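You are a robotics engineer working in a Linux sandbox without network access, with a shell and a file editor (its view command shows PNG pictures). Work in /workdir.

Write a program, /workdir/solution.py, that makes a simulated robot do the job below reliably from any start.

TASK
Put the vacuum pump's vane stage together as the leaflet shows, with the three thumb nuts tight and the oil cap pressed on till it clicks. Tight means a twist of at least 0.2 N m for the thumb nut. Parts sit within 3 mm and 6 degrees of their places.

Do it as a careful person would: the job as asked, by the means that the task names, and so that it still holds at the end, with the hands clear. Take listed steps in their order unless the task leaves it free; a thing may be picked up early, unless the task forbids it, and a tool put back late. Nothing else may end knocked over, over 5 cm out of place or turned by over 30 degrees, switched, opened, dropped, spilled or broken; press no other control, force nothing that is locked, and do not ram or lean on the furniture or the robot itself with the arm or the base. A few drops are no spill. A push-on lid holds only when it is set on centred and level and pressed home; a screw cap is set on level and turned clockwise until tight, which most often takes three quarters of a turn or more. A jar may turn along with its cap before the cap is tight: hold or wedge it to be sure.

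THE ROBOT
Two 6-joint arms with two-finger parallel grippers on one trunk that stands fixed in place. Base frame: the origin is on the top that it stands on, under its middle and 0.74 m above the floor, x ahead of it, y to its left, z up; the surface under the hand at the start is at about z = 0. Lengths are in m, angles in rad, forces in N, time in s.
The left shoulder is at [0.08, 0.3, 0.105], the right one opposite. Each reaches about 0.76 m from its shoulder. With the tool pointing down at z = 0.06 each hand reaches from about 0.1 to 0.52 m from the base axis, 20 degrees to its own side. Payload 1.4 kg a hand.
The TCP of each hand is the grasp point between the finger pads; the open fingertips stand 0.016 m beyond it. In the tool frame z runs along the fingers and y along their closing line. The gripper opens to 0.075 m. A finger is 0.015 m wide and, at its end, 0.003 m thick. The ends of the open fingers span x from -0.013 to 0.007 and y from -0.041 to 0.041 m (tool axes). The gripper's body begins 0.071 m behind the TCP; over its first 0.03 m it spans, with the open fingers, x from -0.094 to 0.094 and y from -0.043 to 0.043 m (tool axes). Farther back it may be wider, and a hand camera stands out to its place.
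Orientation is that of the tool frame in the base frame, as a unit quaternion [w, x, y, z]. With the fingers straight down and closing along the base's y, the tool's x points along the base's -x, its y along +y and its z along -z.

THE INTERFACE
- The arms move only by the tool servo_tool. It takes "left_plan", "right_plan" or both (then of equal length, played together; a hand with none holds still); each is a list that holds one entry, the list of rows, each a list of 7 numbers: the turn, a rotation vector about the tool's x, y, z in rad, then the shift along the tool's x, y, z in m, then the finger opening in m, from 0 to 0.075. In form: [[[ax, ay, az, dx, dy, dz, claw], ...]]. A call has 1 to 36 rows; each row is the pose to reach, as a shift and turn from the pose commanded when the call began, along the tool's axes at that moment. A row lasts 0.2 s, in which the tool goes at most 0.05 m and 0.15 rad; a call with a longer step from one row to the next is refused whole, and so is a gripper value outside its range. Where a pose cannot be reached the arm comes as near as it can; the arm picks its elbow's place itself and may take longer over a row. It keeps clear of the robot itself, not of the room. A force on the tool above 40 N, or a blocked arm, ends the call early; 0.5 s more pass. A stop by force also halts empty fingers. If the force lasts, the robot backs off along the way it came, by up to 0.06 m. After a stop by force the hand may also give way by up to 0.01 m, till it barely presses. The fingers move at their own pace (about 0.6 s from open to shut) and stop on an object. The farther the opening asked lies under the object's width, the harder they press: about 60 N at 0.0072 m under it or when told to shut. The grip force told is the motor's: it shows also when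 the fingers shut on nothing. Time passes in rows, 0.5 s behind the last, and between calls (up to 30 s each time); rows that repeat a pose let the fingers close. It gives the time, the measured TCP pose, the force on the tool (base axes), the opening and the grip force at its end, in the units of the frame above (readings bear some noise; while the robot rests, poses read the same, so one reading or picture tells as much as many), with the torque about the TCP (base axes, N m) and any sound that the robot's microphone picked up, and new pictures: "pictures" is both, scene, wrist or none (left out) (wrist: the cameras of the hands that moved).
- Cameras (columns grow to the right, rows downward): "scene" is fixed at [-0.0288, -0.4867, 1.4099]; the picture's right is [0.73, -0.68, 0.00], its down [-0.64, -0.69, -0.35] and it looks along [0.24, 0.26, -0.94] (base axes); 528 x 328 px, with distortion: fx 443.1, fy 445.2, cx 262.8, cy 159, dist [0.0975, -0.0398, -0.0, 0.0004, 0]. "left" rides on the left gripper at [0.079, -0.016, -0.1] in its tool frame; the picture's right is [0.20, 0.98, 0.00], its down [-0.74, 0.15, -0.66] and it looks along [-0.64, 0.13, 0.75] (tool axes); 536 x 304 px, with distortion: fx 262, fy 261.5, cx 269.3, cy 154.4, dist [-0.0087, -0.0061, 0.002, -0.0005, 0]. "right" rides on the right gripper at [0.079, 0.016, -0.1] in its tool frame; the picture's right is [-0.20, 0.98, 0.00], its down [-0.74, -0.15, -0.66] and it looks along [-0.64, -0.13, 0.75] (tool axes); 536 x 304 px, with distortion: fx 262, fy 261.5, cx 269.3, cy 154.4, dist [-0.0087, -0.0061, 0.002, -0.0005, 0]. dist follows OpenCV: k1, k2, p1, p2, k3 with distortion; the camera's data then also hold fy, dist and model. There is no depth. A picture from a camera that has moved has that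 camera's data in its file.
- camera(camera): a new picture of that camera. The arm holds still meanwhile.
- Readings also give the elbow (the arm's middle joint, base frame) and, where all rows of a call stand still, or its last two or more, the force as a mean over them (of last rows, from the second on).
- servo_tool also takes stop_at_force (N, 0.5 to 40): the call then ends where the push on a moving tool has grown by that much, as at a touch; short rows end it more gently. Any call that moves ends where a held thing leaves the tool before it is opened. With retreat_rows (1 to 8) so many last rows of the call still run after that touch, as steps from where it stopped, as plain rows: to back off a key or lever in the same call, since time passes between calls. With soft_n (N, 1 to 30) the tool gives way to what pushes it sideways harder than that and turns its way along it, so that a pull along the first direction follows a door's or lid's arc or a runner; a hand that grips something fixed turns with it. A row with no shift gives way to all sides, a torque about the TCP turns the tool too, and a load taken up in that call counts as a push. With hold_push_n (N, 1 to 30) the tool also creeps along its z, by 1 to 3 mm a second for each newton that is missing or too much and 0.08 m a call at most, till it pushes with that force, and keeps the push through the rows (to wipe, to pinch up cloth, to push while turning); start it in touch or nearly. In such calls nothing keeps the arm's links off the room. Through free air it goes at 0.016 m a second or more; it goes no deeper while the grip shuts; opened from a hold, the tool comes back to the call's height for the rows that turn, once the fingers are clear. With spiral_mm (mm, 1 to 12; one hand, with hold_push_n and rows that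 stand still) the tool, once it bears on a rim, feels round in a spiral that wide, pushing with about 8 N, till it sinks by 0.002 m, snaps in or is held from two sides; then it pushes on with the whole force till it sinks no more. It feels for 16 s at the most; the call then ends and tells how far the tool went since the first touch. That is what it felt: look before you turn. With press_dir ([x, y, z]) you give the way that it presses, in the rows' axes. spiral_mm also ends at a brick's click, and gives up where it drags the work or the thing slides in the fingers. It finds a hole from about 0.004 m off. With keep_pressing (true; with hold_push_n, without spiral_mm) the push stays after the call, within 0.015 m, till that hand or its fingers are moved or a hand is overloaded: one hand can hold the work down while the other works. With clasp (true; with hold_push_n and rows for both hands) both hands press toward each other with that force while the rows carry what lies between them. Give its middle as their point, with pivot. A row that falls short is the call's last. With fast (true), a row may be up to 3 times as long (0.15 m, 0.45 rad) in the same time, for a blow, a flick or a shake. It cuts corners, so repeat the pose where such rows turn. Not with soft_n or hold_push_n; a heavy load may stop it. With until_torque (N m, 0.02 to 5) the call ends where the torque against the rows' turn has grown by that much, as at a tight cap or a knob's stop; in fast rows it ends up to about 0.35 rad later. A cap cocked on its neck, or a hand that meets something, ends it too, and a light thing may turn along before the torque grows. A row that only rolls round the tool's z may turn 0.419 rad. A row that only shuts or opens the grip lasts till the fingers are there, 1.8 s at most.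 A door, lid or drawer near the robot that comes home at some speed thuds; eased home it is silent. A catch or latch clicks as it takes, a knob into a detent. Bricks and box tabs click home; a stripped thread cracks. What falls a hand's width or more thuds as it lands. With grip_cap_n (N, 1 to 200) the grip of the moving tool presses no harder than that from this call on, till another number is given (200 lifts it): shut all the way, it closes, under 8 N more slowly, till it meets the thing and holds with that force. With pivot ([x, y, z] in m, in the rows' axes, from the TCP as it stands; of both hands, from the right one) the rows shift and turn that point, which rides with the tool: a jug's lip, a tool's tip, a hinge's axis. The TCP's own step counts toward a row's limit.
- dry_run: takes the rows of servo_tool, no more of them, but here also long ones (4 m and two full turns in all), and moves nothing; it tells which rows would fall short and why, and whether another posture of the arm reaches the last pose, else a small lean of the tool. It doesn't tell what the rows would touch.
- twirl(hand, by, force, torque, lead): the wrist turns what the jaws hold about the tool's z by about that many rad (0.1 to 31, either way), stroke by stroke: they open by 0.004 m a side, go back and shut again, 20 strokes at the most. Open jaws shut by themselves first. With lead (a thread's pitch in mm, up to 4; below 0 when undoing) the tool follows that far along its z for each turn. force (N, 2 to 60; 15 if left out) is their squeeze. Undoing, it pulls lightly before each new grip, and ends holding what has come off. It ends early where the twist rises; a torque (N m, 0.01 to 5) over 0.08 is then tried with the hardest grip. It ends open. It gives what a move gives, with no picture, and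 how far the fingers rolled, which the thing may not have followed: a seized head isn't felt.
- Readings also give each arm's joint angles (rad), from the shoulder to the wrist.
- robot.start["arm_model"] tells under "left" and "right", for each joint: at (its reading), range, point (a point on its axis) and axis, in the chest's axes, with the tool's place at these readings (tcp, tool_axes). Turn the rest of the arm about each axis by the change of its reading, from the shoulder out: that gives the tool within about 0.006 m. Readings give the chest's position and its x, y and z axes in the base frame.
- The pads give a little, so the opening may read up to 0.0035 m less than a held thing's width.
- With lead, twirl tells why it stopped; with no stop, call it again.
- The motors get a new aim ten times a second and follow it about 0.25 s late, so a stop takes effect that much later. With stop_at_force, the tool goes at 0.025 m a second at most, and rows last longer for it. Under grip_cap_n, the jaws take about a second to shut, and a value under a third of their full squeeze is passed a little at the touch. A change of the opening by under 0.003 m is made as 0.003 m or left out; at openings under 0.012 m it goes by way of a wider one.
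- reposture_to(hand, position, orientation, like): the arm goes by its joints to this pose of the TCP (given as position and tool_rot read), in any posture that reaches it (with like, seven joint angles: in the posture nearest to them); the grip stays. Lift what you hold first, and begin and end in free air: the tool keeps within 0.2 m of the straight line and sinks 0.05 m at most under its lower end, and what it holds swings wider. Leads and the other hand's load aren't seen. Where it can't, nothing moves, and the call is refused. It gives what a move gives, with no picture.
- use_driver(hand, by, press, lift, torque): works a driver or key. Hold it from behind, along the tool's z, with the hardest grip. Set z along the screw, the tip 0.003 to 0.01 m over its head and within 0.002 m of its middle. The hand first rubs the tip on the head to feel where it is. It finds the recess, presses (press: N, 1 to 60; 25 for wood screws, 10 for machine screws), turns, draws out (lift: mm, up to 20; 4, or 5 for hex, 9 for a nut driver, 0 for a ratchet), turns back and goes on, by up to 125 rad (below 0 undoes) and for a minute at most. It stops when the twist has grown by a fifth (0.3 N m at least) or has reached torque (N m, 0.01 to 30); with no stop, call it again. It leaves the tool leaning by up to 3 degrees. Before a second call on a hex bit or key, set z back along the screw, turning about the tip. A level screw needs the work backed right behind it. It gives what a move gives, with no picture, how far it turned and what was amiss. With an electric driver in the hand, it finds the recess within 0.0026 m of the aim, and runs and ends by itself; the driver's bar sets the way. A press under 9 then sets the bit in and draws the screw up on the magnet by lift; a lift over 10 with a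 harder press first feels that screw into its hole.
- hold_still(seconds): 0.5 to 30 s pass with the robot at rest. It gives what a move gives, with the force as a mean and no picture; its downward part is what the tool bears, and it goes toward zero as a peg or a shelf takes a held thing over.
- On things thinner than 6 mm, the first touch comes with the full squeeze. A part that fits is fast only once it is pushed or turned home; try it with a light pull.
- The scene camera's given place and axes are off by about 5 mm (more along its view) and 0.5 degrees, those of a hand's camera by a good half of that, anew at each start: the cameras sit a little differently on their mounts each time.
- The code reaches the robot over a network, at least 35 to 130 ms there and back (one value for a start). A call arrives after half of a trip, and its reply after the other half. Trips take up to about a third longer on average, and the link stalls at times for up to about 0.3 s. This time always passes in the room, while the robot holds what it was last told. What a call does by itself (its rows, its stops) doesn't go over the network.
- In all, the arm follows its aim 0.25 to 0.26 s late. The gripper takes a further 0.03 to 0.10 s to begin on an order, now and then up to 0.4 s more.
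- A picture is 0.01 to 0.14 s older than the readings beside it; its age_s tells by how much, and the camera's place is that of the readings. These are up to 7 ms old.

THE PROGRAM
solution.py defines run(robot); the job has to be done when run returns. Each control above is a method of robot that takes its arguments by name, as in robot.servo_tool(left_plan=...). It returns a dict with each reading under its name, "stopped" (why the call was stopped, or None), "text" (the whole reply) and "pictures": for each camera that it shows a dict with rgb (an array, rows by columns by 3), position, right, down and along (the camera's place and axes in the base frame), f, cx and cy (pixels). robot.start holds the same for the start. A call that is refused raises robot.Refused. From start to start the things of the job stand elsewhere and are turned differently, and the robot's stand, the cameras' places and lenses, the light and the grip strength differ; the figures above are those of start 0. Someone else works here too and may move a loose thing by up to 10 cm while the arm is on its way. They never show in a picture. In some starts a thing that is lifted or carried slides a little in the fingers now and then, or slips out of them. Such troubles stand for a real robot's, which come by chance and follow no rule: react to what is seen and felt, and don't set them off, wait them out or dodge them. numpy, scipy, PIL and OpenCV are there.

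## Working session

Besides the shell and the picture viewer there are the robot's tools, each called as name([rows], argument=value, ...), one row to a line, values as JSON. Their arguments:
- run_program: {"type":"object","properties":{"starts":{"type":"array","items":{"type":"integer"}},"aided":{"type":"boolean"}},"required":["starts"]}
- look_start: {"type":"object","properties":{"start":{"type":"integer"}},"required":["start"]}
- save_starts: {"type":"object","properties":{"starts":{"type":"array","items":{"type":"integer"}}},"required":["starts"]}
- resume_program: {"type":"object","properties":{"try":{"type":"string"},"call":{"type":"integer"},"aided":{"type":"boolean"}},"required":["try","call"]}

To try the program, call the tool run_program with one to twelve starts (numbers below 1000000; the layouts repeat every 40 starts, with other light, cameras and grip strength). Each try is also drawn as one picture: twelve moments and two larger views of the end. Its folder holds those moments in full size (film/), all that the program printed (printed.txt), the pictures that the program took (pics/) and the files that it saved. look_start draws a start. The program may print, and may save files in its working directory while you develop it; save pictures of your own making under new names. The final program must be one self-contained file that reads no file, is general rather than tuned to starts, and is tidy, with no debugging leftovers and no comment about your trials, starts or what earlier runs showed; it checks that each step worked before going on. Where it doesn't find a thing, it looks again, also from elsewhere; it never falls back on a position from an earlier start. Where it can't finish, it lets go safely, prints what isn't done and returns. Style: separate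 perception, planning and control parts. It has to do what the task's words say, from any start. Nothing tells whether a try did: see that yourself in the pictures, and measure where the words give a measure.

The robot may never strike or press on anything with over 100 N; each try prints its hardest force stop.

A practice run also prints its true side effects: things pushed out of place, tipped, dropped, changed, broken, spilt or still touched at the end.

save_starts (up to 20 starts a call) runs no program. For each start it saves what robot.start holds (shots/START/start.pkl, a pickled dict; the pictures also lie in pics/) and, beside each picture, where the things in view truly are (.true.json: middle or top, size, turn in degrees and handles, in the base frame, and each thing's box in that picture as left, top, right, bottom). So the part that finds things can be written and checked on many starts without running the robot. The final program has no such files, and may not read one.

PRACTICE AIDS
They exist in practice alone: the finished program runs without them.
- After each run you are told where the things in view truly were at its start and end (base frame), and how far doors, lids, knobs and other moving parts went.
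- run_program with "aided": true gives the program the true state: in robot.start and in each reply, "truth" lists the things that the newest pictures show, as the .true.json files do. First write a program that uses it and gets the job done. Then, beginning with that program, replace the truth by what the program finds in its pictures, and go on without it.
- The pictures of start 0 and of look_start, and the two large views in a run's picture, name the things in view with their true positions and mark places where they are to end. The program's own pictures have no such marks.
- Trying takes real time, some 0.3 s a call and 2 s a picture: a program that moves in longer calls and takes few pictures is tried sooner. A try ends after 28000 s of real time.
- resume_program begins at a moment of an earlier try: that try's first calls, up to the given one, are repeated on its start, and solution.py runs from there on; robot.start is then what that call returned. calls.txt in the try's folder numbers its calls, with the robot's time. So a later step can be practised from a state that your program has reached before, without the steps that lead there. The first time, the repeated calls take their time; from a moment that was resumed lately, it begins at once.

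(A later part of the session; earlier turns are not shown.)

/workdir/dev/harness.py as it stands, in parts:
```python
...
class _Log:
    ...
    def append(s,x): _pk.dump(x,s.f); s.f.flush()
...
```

```bash
cd /workdir && cmp solution.py tmp/solution_086.py && echo same && cat dev/ends.py | head -40 && cat dev/stage.py | head -50 && python dev/ends.py 086 && cp tmp/a.png tmp/ends086.png && python dev/stage.py 086 && cp tmp/a.png tmp/stage086.png
```

```text
same
import glob,cv2,numpy as np,os,sys
ims=[]
for d in sorted(glob.glob(f'/workdir/runs/{int(sys.argv[1]):03d}_start*'),key=lambda d:int(d.split('start')[-1])):
    fs=sorted((f for f in glob.glob(d+'/pics/*.png') if 'scene' not in f),key=lambda f:int(os.path.basename(f).split('_')[0]))
    im=cv2.imread(fs[-1])[0:250,90:460].copy(); cv2.putText(im,d.split('start')[-1],(5,240),0,0.8,(0,0,255),2); ims.append(im)
while len(ims)%4: ims.append(ims[0]*0)
cv2.imwrite('/workdir/tmp/a.png',np.vstack([np.hstack(ims[i:i+4]) for i in range(0,len(ims),4)]))
"""For each try of a run: the last wrist picture in which four brown vane ends show around the shaft (before the cover)."""
import glob,cv2,numpy as np,os,sys,json
ims=[]
for d in sorted(glob.glob(f'/workdir/runs/{int(sys.argv[1]):03d}_start*'),key=lambda d:int(d.split('start')[-1])):
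    fs=sorted((f for f in glob.glob(d+'/pics/*.png') if 'scene' not in f),key=lambda f:int(os.path.basename(f).split('_')[0]))
    best=None
    for f in fs[len(fs)//8:len(fs)*4//5]:
        im=cv2.imread(f); b,g,r=cv2.split(cv2.GaussianBlur(im.astype(np.float32),(0,0),1))
        m=cv2.morphologyEx(((r>1.33*g)&(r<2.1*g)&(g>1.15*b)&(g<1.9*b)&(r>40)).astype(np.uint8),cv2.MORPH_OPEN,np.ones((3,3)))
        n,_,st,c=cv2.connectedComponentsWithStats(m)
        ok=[i for i in range(1,n) if 12<st[i,4]<700]
        for i in ok:
            near=[j for j in ok if np.linalg.norm(c[j]-c[i])<110]
            if len(near)==4:
                s=np.linalg.svd(c[near]-c[near].mean(0))[1]
                if s[1]>0.45*s[0] and s[0]>20 and st[near,4].min()>0.25*st[near,4].max() and (best is None or s[1]>0.8*best[2]): best=(f,c[near].mean(0),s[1])
    out=np.zeros((250,370,3),np.uint8)
    if best:
        im=cv2.imread(best[0]); out=cv2.resize(cv2.getRectSubPix(im,(222,150),tuple(map(float,best[1]))),(370,250))
    cv2.putText(out,d.split('start')[-1]+' '+(os.path.basename(best[0])[:5] if best else ''),(5,240),0,0.7,(0,0,255),2); ims.append(out)
while len(ims)%4: ims.append(ims[0]*0)
cv2.imwrite('/workdir/tmp/a.png',np.vstack([np.hstack(ims[i:i+4]) for i in range(0,len(ims),4)]))
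```

View /workdir/tmp/ends086.png

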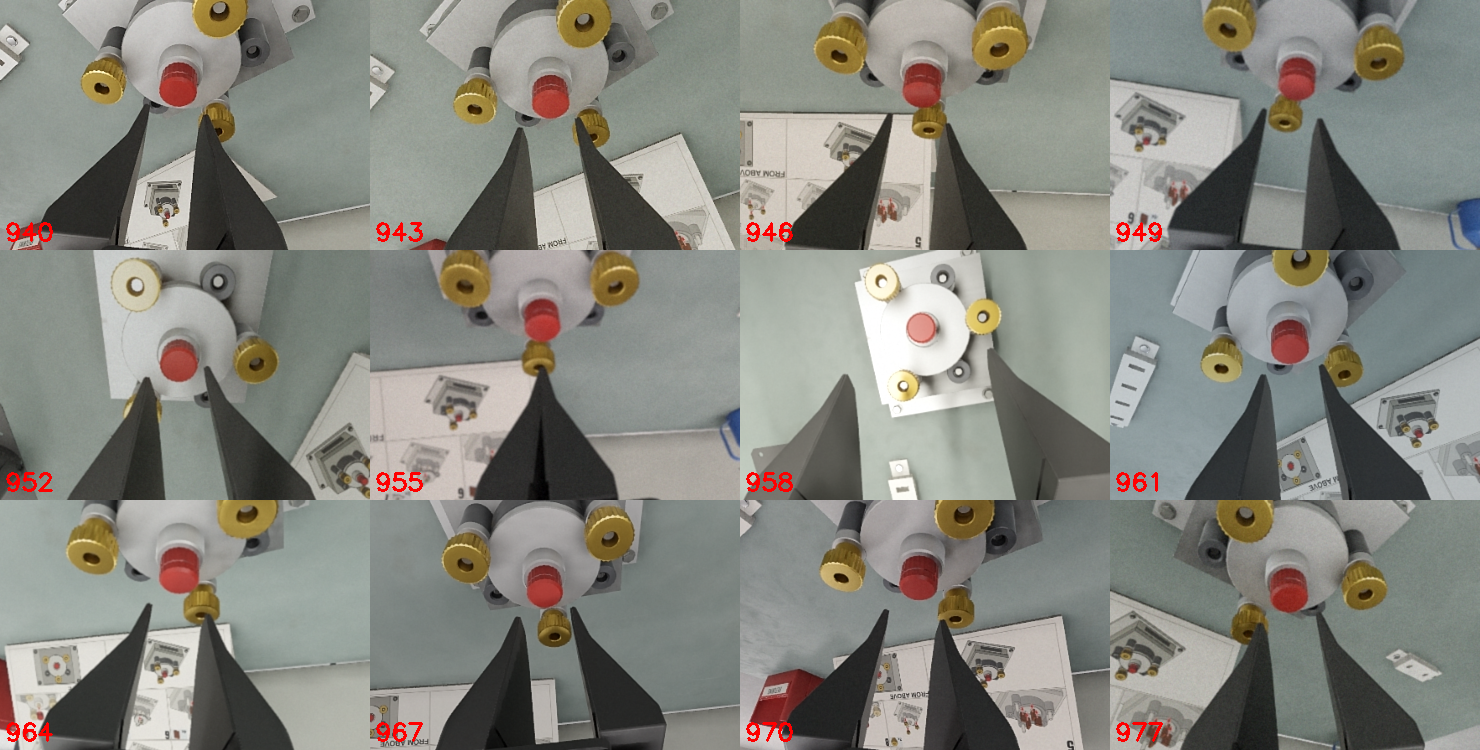

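View /workdir/tmp/stage086.png

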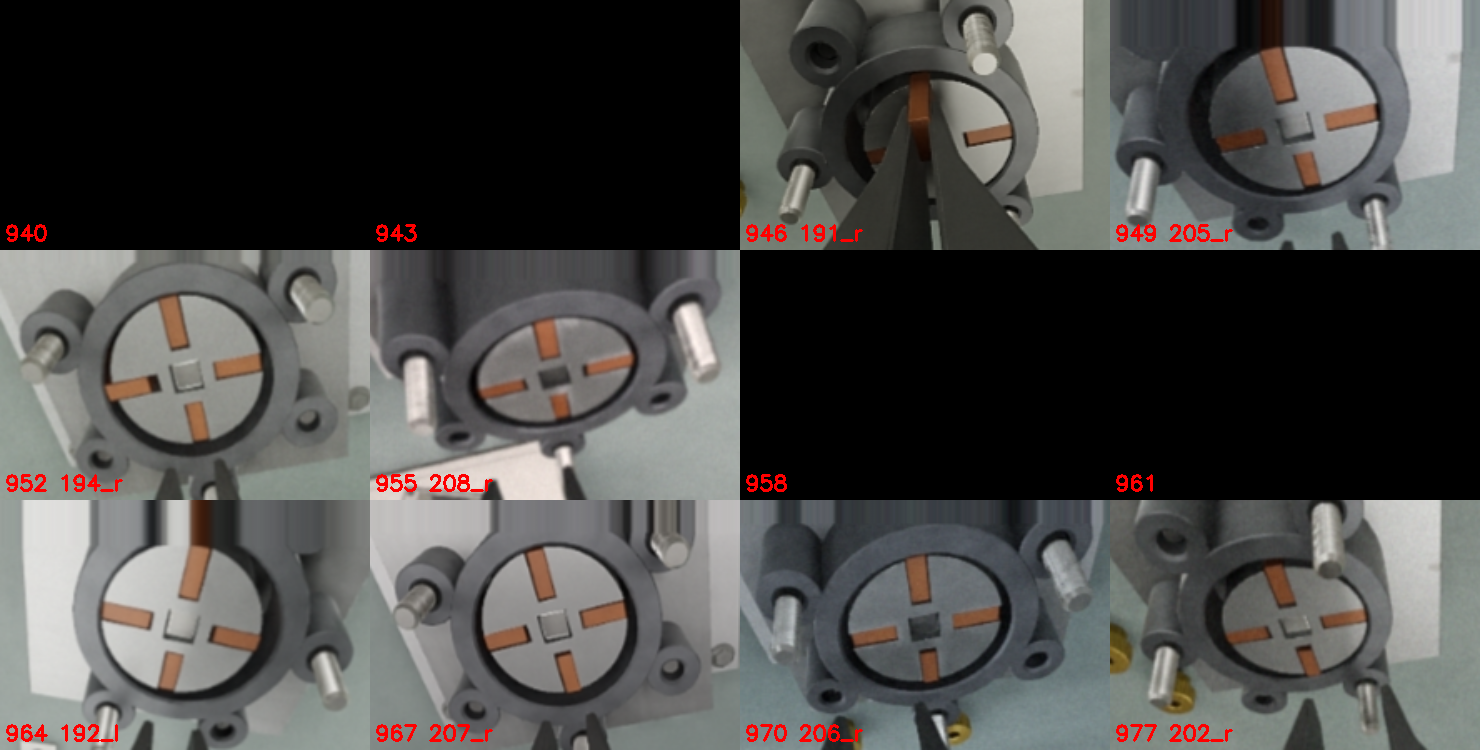

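```bash
cd /workdir && ls runs/086_start946 && head -c 1500 runs/086_start946/calls.txt && echo ... && tail -n 12 runs/086_start949/calls.txt | cut -c1-300; cat dev/pm.py; for d in runs/086_start*; do echo $d $(grep -c -i click $d/calls.txt) $(grep -c twirl $d/calls.txt); done
```

```text
calls.txt
film
film.png
pics
printed.txt
solution.py
1 1.2 s hold_still
2 2.4 s hold_still
3 3.2 s reposture_to
4 6.6 s servo_tool
5 7.6 s reposture_to
6 11.0 s servo_tool
7 12.2 s reposture_to
8 16.5 s servo_tool
9 24.6 s reposture_to
10 27.2 s servo_tool
11 32.2 s reposture_to
12 34.7 s servo_tool
13 40.2 s reposture_to
14 44.6 s servo_tool
15 48.5 s reposture_to
16 52.7 s servo_tool
17 53.7 s reposture_to
18 58.7 s servo_tool
19 61.3 s reposture_to
20 61.5 s dry_run
21 65.4 s servo_tool
22 66.7 s reposture_to
23 69.9 s servo_tool
24 70.9 s reposture_to
25 72.6 s servo_tool
26 74.8 s servo_tool
27 76.4 s servo_tool
28 78.4 s servo_tool
29 86.6 s servo_tool
30 87.7 s reposture_to
31 89.5 s servo_tool
32 91.3 s servo_tool
33 93.2 s servo_tool
34 111.2 s servo_tool
35 112.2 s reposture_to
36 113.9 s servo_tool
37 116.5 s servo_tool
38 117.8 s servo_tool
39 119.2 s servo_tool
40 121.2 s servo_tool
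41 122.0 s dry_run
42 129.6 s servo_tool
43 130.6 s reposture_to
44 132.6 s servo_tool
45 134.2 s servo_tool
46 136.3 s servo_tool
47 142.6 s servo_tool
48 143.7 s reposture_to
49 145.3 s servo_tool
50 147.2 s servo_tool
51 149.0 s servo_tool
52 150.9 s servo_tool
53 152.8 s servo_tool
54 154.8 s servo_tool
55 172.5 s servo_tool
56 173.6 s reposture_to
57 175.3 s servo_tool
58 178.0 s servo_tool
59 179.2 s servo_tool
60 180.7 s servo_tool
61 182.7 s servo_tool
62 183.3 s dry_run
63 186.7 s servo_tool
64 187.7 s reposture_to
65 189.7 s servo_tool
66 191.4 s servo_tool
67 193.0 s servo_tool
68 195.1 s servo_tool
69 199.3 s servo_tool
70 2...
588 1450.8 s reposture_to
589 1452.4 s servo_tool
590 1454.2 s servo_tool
591 1456.2 s servo_tool
592 1458.0 s servo_tool
593 1463.7 s servo_tool
594 1464.8 s reposture_to
595 1467.1 s servo_tool
596 1468.5 s servo_tool
597 1470.0 s servo_tool
598 1471.9 s servo_tool
599 1475.8 s servo_tool
import glob,cv2,numpy as np,os,sys
r,_,st=sys.argv[1].partition(':'); d=glob.glob(f'/workdir/runs/{int(r):03d}_start{st}')[0]
a,b=int(sys.argv[2]),int(sys.argv[3]); step=int(sys.argv[4]) if len(sys.argv)>4 else 1
fs=sorted(glob.glob(d+'/pics/*.png'),key=lambda f:int(os.path.basename(f).split('_')[0]))
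sel=[f for f in fs if a<=int(os.path.basename(f).split('_')[0])<=b and 'scene' not in f][::step][:16]
ims=[]
for f in sel:
    im=cv2.resize(cv2.imread(f),(375,213),interpolation=cv2.INTER_AREA); n,h=os.path.basename(f).split('_'); cv2.putText(im,n+h[0],(5,205),0,0.7,(0,0,255),2); ims.append(im)
while len(ims)%4: ims.append(ims[0]*0)
cv2.imwrite('/workdir/tmp/a.png',np.vstack([np.hstack(ims[i:i+4]) for i in range(0,len(ims),4)]))
runs/086_start940 0 0
runs/086_start943 0 0
runs/086_start946 0 0
runs/086_start949 0 0
runs/086_start952 0 0
runs/086_start955 0 0
runs/086_start958 0 0
runs/086_start961 0 0
runs/086_start964 0 0
runs/086_start967 0 0
runs/086_start970 0 0
runs/086_start977 0 0
```

```bash
cd /workdir && grep -n -i -E "click|def wring|def tighten|def press_cap|def fit_cap|TIGHT" solution.py | head -40
```

```text
570:    sweeps: grips that may also begin off its middle, so that the fingers draw it out of a tight spot.
1651:            tightness = 0.004 / (np.clip(room, 0, 0.012) + 0.001) - 3000 * np.minimum(room, 0)
1654:            cost[usable] = np.where(enough, strain + tightness + intrusion + lean[usable] ** 2, np.inf)
1724:        """Tool poses, from the middle of a thing in a tight spot, at which the wide open fingers only just
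1914:        self.lag, self.command, self.opening, self.clicked = Lag(hand), None, WIDE_OPEN, False
1920:        self.clicked |= any(sound in str(reply.get("heard")) for sound in ("snap", "click"))
2045:    def wring(self, path, torque, briskly):
2090:PUSH_FIT = 27.0  # N, enough for the tightest dowel or cap
2091:TIGHT = 0.2  # N m, the least twist of a nut
2217:        print(f"Not done: {undone}." if undone else "The vane stage is together, the nuts are tight and the cap is on.")
2485:        thing, arm.clicked = arm.hand.held, False
2545:        if thing.kind is CAP and not arm.clicked:
2547:            if not arm.clicked:
2548:                raise Trouble("it has not clicked")
2588:            withstood = arm.wring(path, 2.1 * TIGHT, briskly=turned < free_turn)
2589:            slid += sweep * (withstood > 1.5 * TIGHT)
2594:            if seat.offset(nut)[5] < HOME and (withstood >= 2.1 * TIGHT or slid > 3 * np.pi):
2597:        raise Trouble("it does not come tight")
```

```bash
cd /workdir && sed -n 2040,2085p solution.py && sed -n 2195,2260p solution.py && sed -n 2478,2611p solution.py
```

```text
        torque *= min(1.0, 0.33 / abs(torque / STIFFNESS).max())
        shares = np.r_[np.linspace(0, 1, 7)[1:], 1, 1, 1][:, None]
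        self.send(self.lag.aim(hand.q + shares * torque / STIFFNESS, np.clip(torque, -1, 1)))
        self.rest(rows=2, look=True)

    def wring(self, path, torque, briskly):
        """Turns what the fingers hold clockwise along a path: briskly till it gets stiff, then in ever
        smaller steps till it withstands a torque at rest. Returns the most that it withstood."""
        hand, withstood = self.hand, [0.0]
        if briskly and self.follow(path, learn=False, until_torque=0.35):
            return 0.0
        fine = np.insert(path, range(1, len(path)), (path[1:] + path[:-1]) / 2, axis=0)
        k = norm(fine - hand.q).argmin()
        while withstood[-1] < torque and k < len(fine) - 1:
            k = min(k + 1 + int(14 * (torque - withstood[-1])) * (len(withstood) > 1), len(fine) - 1)
            self.send([self.lag.aim(fine[k], np.clip((fine[k] - fine[k - 1]) / 0.002, -1, 1))] * 3)
            wound_up = yaw_of(hand.chain.tool(hand.q) @ inverse(hand.chain.tool(fine[k]))) * STIFFNESS[5]
            withstood.append(min(self.reply[self.name + "_ft_torque"][2], wound_up + 0.1))
        return max(withstood)

    def is_gripping(self):
        return self.opening == 0 and self.hand.gap > 0.002

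    def shut_on(self, width):
        self.rest(0.0, rows=4)
        if abs(self.hand.gap + MM - width) > 3 * MM:
            raise Trouble("the fingers missed it")

    def open_by(self, width):
        self.rest(min(self.hand.gap + width, WIDE_OPEN), rows=3)

    def feel_in(self, force, radius):
        """Presses down and feels round in a spiral till the held thing sinks."""
        still, down = [[0.0] * 6 + [self.opening]] * 2, (-self.hand.pose()[2, :3]).tolist()
        reply = self.robot.servo_tool(**{self.name + "_plan": [still]}, hold_push_n=force, spiral_mm=radius / MM,
                                      press_dir=down, pictures="wrist")
        self.command = None
        self.take(reply)

    def rest(self, opening=None, rows=1, look=False, **options):
        """Stays put, perhaps to move the fingers or to take a picture."""
        return self.send([self.lag.aim(self.hand.q)] * rows, look, opening, **options)


# ======================================================================================
# The job

    def back_off(self, seat):
        """Gets the hands clear of the work, and puts down what they hold."""
        for arm in self.arms.values():
            if not is_parked(arm.hand):
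                if arm.hand.held is None and arm.is_gripping():
                    arm.open_by(0.007)
                self.get_clear(arm)
                if arm.hand.held is not None:
                    self.set_down(arm, self.planner.spare_seat(arm.hand.held, seat))

    def finish(self):
        """Lets go, and takes both hands away."""
        for arm in self.arms.values():
            with contextlib.suppress(Trouble):
                if arm.hand.held is not None:
                    self.back_off(None)
                if not is_parked(arm.hand):
                    self.travel(arm, PARKED)

    def report(self):
        undone = ", ".join(f"{count} x {kind.name}" for kind, count in self.to_do.items() if count)
        print(f"Not done: {undone}." if undone else "The vane stage is together, the nuts are tight and the cap is on.")

    # ---- getting about

    def get_clear(self, arm):
        """Lifts the hand out of the work: straight up as far as the wrist can, then by shoulder and elbow alone."""
        for _ in range(2):
            try:
                arm.rise(APPROACH, learn=False)
            except Trouble:
                arm.follow([arm.hand.q, self.planner.raised(arm.hand, arm.hand.q, APPROACH)], learn=False)
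            if arm.held_back:
                self.edge_away(arm)

    def edge_away(self, arm):
        """Frees a hand that the robot holds back from its own body, by the best way that the robot allows."""
        for path in self.planner.ways_out(arm.hand):
            if arm.can_follow(path[1:], arm.opening):
                arm.follow(path, stride=0.012, learn=False)
                return

    def travel(self, arm, goal, opening=None, look=False):
        """Takes a free route to a posture, and another if the robot holds the arm back far from it."""
        if opening is not None and not self.planner.may_open(arm.hand, opening):
            self.get_clear(arm)
        for _ in range(4):
            path = self.planner.route(arm.hand, goal, max(arm.hand.gap, opening or 0))
            if opening is not None:
                arm.opening = opening
            arm.follow(path, look=look)
            if not arm.held_back or abs(goal - arm.hand.q).max() < 0.3:
                return
            self.edge_away(arm)

    def use(self, hand):
        """The arm of a hand, once the other arm is out of its way."""
        for arm in self.arms.values():
            if arm.hand is not hand and not is_parked(arm.hand):
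                self.travel(arm, PARKED)
        return self.arms[hand.name]

    def arm_near(self, point):
        """The arm that is handiest for a close look at a point."""
        def bother(hand):
                arm.rise(seat.mouth + 0.006 - offset[5])
            offset = self.carry(arm, seat, seat.mouth + (0.004 if norm(offset[3:5]) < 0.006 else 0.01), fine=True)
            if norm(offset[3:5]) < 0.8 * MM and abs(offset[2]) * arm.hand.held.shape.radius < 0.6 * MM:
                return

    def insert(self, arm, seat):
        """Lowers the held thing through the mouth of its seat, by sight and then by feel."""
        thing, arm.clicked = arm.hand.held, False
        for _ in range(4):
            self.line_up(arm, seat)
            if thing.seen is False and thing.shape.radius > 0.04:
                raise Trouble("it has shifted in the fingers")
            offset = self.carry(arm, seat, max(seat.mouth - 0.007, seat.release - 0.002), learn=False)
            if offset[5] > seat.mouth - 0.004:
                if angle_between(arm.hand.pose()[:3, 2], -Z) < 36 * DEG:
                    arm.feel_in(8, 0.004)
                else:  # the soft wrist of a slanting hand would wander off in a spiral
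                    arm.press(9)
                offset = seat.offset(thing)
            if norm(offset[3:5]) > 0.008:  # it has slid off to one side
                continue
            if offset[5] < seat.mouth - 0.004:
                break
            self.world.touch(thing, seat.pose(seat.mouth)[2, 3])
        else:
            raise Trouble("it does not go in")
        if offset[5] > seat.release + 0.003:
            offset = self.carry(arm, seat, seat.release, learn=False)
        if seat.push or offset[5] > seat.release + 0.003:
            arm.press(seat.push or 12)
            offset = seat.offset(thing)
        if offset[5] > seat.release + 0.004 and not seat.push:
            raise Trouble("it sticks on the way in")

    def release(self, arm, seat):
        """Lets go, and looks where the thing has come to rest. All but a nut or a push fit slide on down."""
        thing = seat.thing
        rest = np.clip(seat.offset(thing)[5], 0, seat.mouth - 0.004) * (1 if seat.kind is NUT or seat.push else 0.25)
        self.world.release(arm.hand, thing, seat.parent, seat.local @ shift(0, 0, rest),
                           spread(1, 1, 0.6, 1 + seat.release / MM / 3))
        thing.fitted = True
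        arm.open_by(0.007)
        arm.rise(APPROACH, look=True)

    def set_down(self, arm, spare):
        """Leaves the held thing in a free place of the table."""
        thing = arm.hand.held
        self.present(arm, spare)
        self.line_up(arm, spare)
        _, _, yaw, x, y, _ = self.carry(arm, spare, -0.002, learn=False)
        self.world.release(arm.hand, thing, None, shift(x, y, 0) @ spare.pose(),
                           spread(0.05, 3 + abs(yaw) / DEG, 2, 0.2))
        arm.open_by(0.012)
        arm.rise(APPROACH, look=True)

    def check(self, arm, seat):
        """Makes sure that a thing is in its seat, and presses it home if it stands proud."""
        thing, eyes = seat.thing, []
        while not self.shows_in_seat(thing, seat):
            if len(eyes) == 2:
                self.world.lose(thing)
                raise Trouble("it is not in its place")
            self.inspect(arm, thing, eyes)
            eyes.append(arm.hand.camera.pose()[:3, 3])
        offset = seat.offset(thing)
        if norm(offset[3:5]) > 1.5 * HOME or norm(offset[:3]) > 5 * DEG:
            raise Trouble("it sits askew")
        if thing.kind is CAP and not arm.clicked:
            self.tamp(arm, thing, seat)
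            if not arm.clicked:
                raise Trouble("it has not clicked")
        elif thing.kind is not NUT and offset[5] > (HOME / 2 if thing.kind is PIN else HOME):
            if abs(self.tamp(arm, thing, seat)) > HOME + 1.5 * MM:
                raise Trouble("it does not go home")

    def shows_in_seat(self, thing, seat):
        """Whether the newest picture shows it. Of a vane that is home, only a brown patch in the slot shows."""
        if thing.kind is not VANE or thing.seen and seat.offset(thing)[5] > 0.007:
            return thing.seen
        seat.expect(0.0, 0.5)
        return self.world.shows_colour(thing, VANE.crowns)

    def tamp(self, arm, thing, seat):
        """Presses on a thing with the shut fingertips. Returns the height over the seat at which they feel it."""
        hand = arm.hand
        tips = self.planner.fingertips_on(hand, thing)
        self.travel(arm, hand.joints_for(shift(0, 0, APPROACH) @ thing.pose() @ tips), 0.0, look=True)
        self.close_in(arm, lambda: thing.pose() @ shift(0, 0, 0.004) @ tips, 1.5 * MM)
        arm.move(seat.pose() @ tips, learn=False)
        arm.press(seat.push or 10)
        height = (hand.pose() - seat.pose() @ tips)[2, 3]
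        if height > -2 * HOME:  # else they have slid off it
            seat.expect(max(height, 0.0), 1)
        arm.rise(APPROACH, look=True)
        return height

    # ---- the nuts

    def screw_down(self, seat):
        """Turns a nut clockwise, stroke by stroke, till it is down and withstands twice the least twist,
        or till the fingers have slid round it for more than a turn under one and a half times that."""
        nut, slid = seat.thing, 0.0
        hand, grips = self.planner.stroke(nut, seat)
        arm, sweep, free_turn = self.use(hand), len(grips) * NUT_STEP, 0.0 if seat.done else THREAD
        self.get_bearings(arm, seat.parent, hand.joints_for(seat.pose() @ grips[0]))
        self.travel(arm, hand.joints_for(seat.pose(APPROACH) @ grips[0]), NUT_OPENING, look=True)
        for turned in np.arange(0, free_turn + 6 * np.pi, sweep):
            self.close_in(arm, lambda: seat.pose() @ grips[0], 2.5 * MM)
            arm.shut_on(NUT.widths[0])
            path = np.r_[[hand.q], hand.joints_for(seat.pose() @ grips[1:])]
            withstood = arm.wring(path, 2.1 * TIGHT, briskly=turned < free_turn)
            slid += sweep * (withstood > 1.5 * TIGHT)
            arm.rest(NUT_OPENING, rows=3)
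            seat.expect(np.clip(seat.offset(nut)[5], 0, seat.release), 2)
            way_back = path[norm(path - hand.q).argmin():0:-1]
            arm.follow(np.r_[[hand.q], way_back, [hand.joints_for(seat.pose() @ grips[0])]], look=True)
            if seat.offset(nut)[5] < HOME and (withstood >= 2.1 * TIGHT or slid > 3 * np.pi):
                arm.rise(APPROACH)
                return
        raise Trouble("it does not come tight")


def run(robot):
    """Does the job. If not even its first part goes in, the table may have been misread, and it begins afresh."""
    for seed in range(2):
        job = Job(robot, seed)
        try:
            job.assemble()
        except (Impasse, robot.Refused) as reason:
            print(reason)
        job.finish()
        if job.to_do != PARTS:
            break
    job.report()
```

```bash
cd /workdir && cat > dev/sheet.py <<'E'
import glob,cv2,numpy as np,os,sys
r=int(sys.argv[1]); rows=[]
for spec in sys.argv[2:]:
    st,a,b=map(int,spec.split(':'))
    d=f'/workdir/runs/{r:03d}_start{st}'
    fs=sorted(glob.glob(d+'/pics/*.png'),key=lambda f:int(os.path.basename(f).split('_')[0]))
    sel=[f for f in fs if a<=int(os.path.basename(f).split('_')[0])<=b and 'scene' not in f]
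    sel=[sel[int(i)] for i in np.linspace(0,len(sel)-1,10)]
    ims=[]
    for f in sel:
        im=cv2.resize(cv2.imread(f),(300,170),interpolation=cv2.INTER_AREA); n,h=os.path.basename(f).split('_'); cv2.putText(im,f'{st} {n}{h[0]}',(5,163),0,0.6,(0,0,255),2); ims.append(im)
    rows+= [np.hstack(ims[:5]),np.hstack(ims[5:])]
cv2.imwrite('/workdir/tmp/a.png',np.vstack(rows))
E
python dev/sheet.py 86 940:185:230 946:185:230 958:190:240
```

```text
(no output)
```

View /workdir/tmp/a.png

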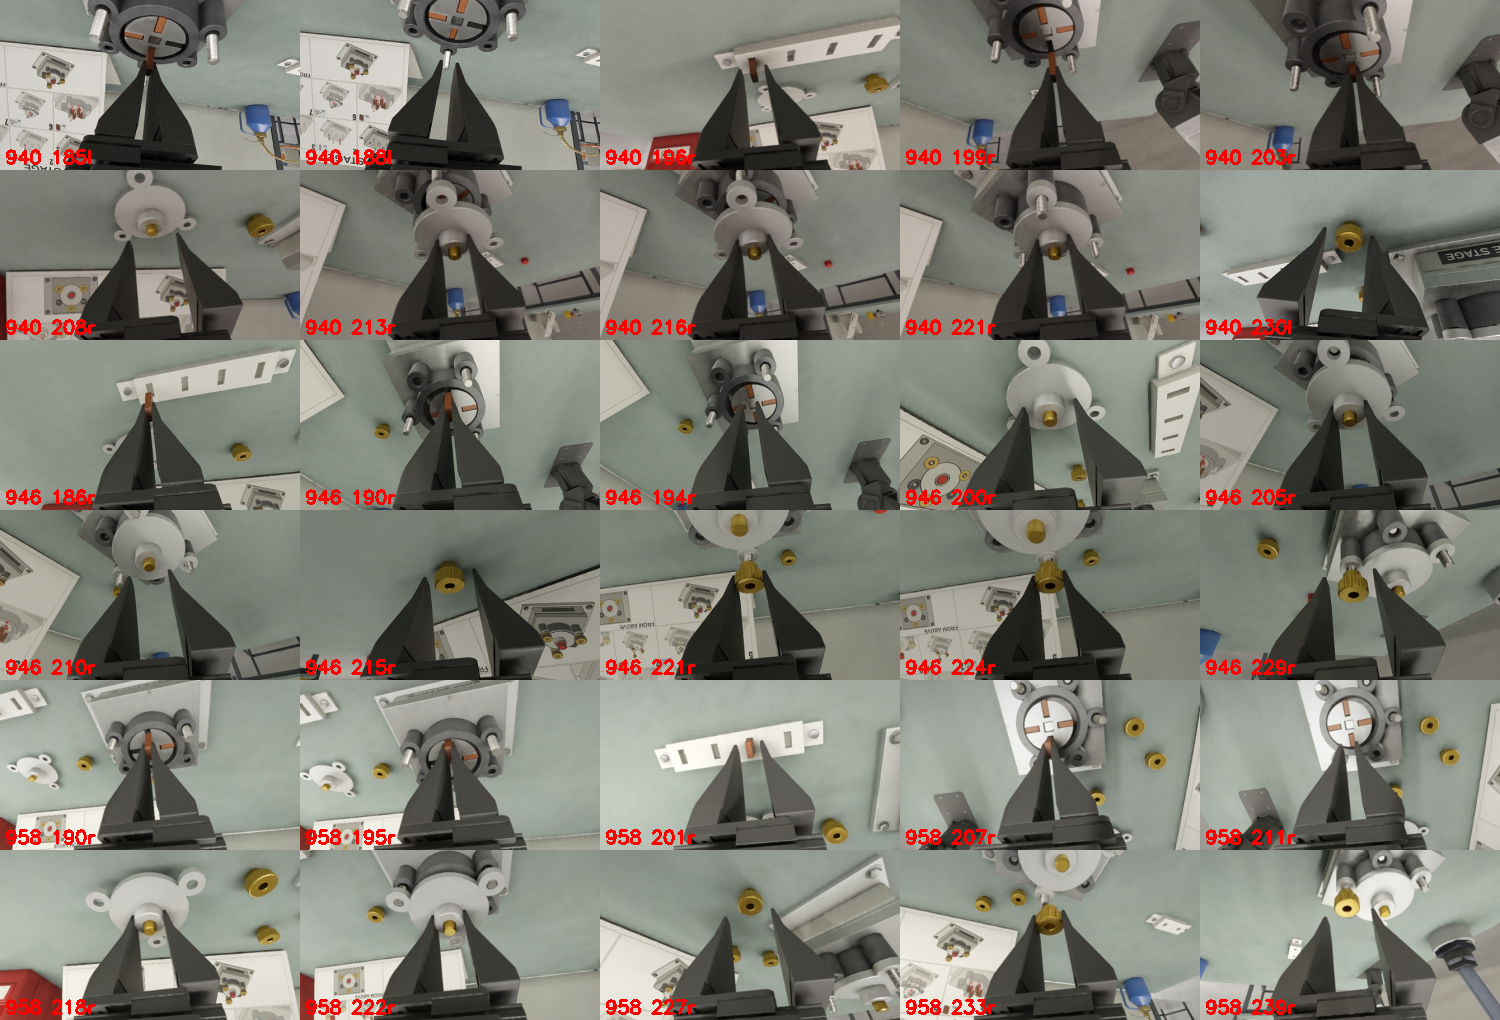

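```bash
cd /workdir && python - <<'E'
import glob,cv2,numpy as np,os
rows=[]
for st,ns in ((940,(203,204,205)),(946,(194,195,196)),(958,(211,212,213))):
    ims=[]
    for n in ns:
        f=glob.glob(f'runs/086_start{st}/pics/{n:03d}_*.png')[0]
        im=cv2.resize(cv2.imread(f),(500,284)); cv2.putText(im,f'{st} {n}',(5,275),0,0.7,(0,0,255),2); ims.append(im)
    rows.append(np.hstack(ims))
cv2.imwrite('tmp/v.png',np.vstack(rows))
for st in (943,946,949,955): print(st,len(glob.glob(f'runs/086_start{st}/pics/*.png')))
E
grep -v -E "^[0-9]+ [0-9.]+ s [a-z_]+$" runs/086_start946/calls.txt | head; python dev/sheet.py 86 946:230:330 946:330:430 946:430:600; cp tmp/a.png tmp/n946.png
```

```text
Traceback (most recent call last):
  File "<stdin>", line 6, in <module>
IndexError: list index out of range
```

View /workdir/tmp/v.png

```text
The path /workdir/tmp/v.png does not exist. Please provide a valid path.
```

View /workdir/tmp/n946.png

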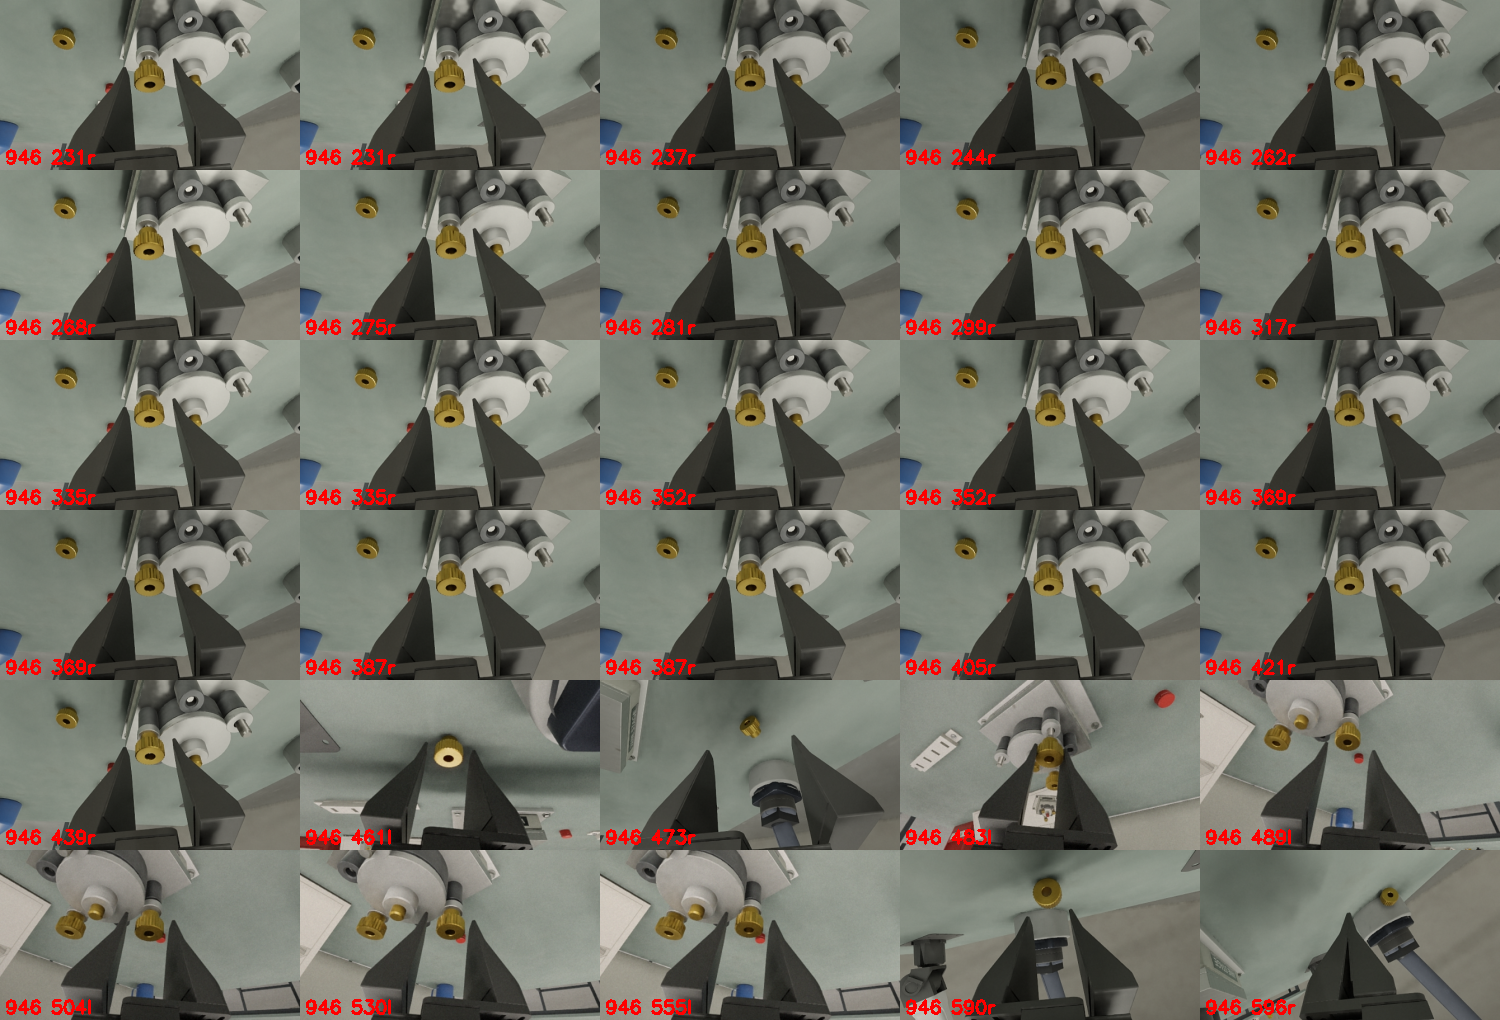

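```bash
cd /workdir && python - <<'E'
import glob,cv2,numpy as np,os
rows=[]
for st,n0 in ((940,203),(946,194),(958,211)):
    fs=sorted((f for f in glob.glob(f'runs/086_start{st}/pics/*.png') if 'scene' not in f),key=lambda f:int(os.path.basename(f).split('_')[0]))
    fs=[f for f in fs if int(os.path.basename(f).split('_')[0])>=n0][:3]
    ims=[]
    for f in fs:
        im=cv2.resize(cv2.imread(f),(500,284)); cv2.putText(im,f'{st} {os.path.basename(f)[:5]}',(5,275),0,0.7,(0,0,255),2); ims.append(im)
    rows.append(np.hstack(ims))
cv2.imwrite('tmp/v.png',np.vstack(rows))
for st in (943,946,949,955):
    print(st,max(int(os.path.basename(f).split('_')[0]) for f in glob.glob(f'runs/086_start{st}/pics/*.png')))
E
python dev/sheet.py 86 946:455:480 946:580:612 946:612:660; cp tmp/a.png tmp/n946.png
```

```text
943 896
946 986
949 657
955 699
```

View /workdir/tmp/v.png

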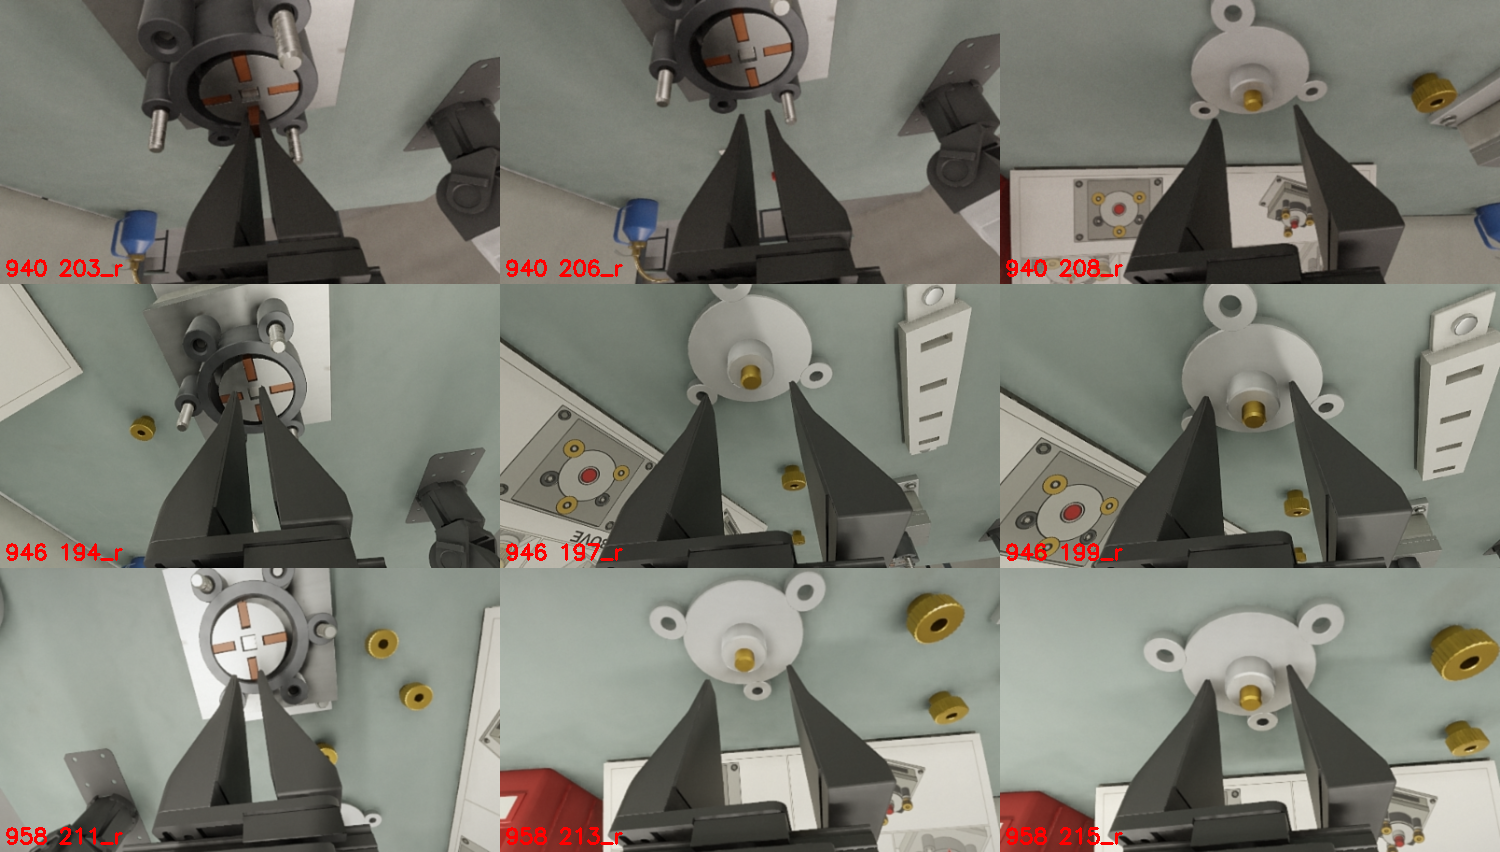

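View /workdir/tmp/n946.png

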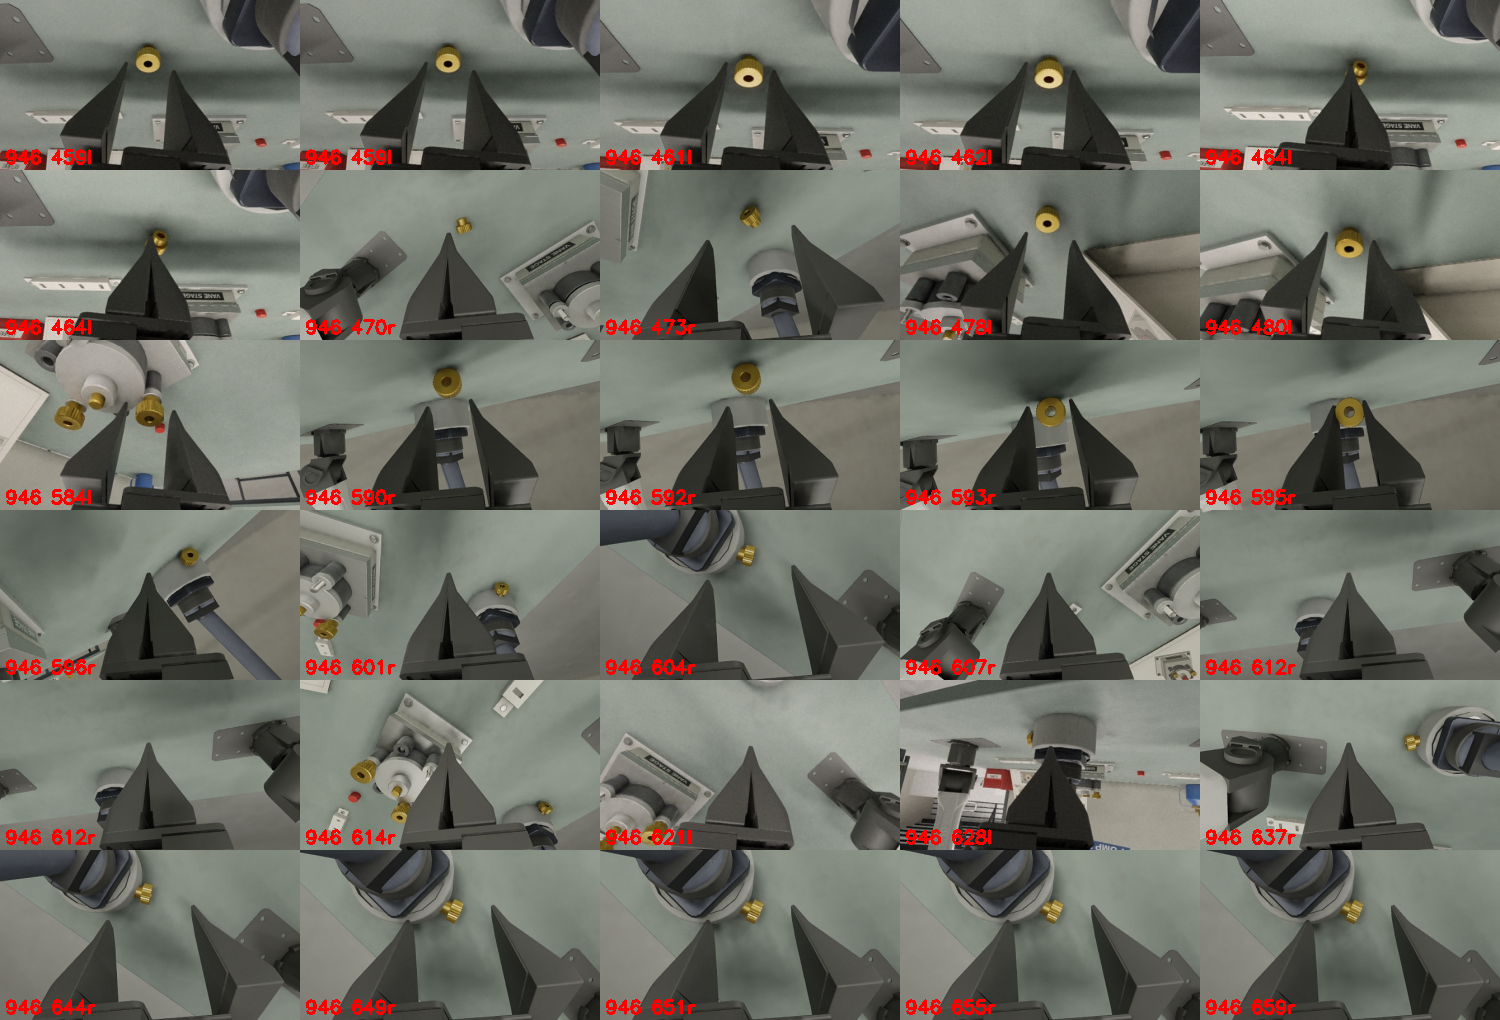

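```bash
cd /workdir && python dev/sheet.py 86 946:660:760 946:760:880 943:440:760; cp tmp/a.png tmp/n946.png; python dev/sheet.py 86 949:615:657 955:650:699; cp tmp/a.png tmp/caps.png
```

```text
(no output)
```

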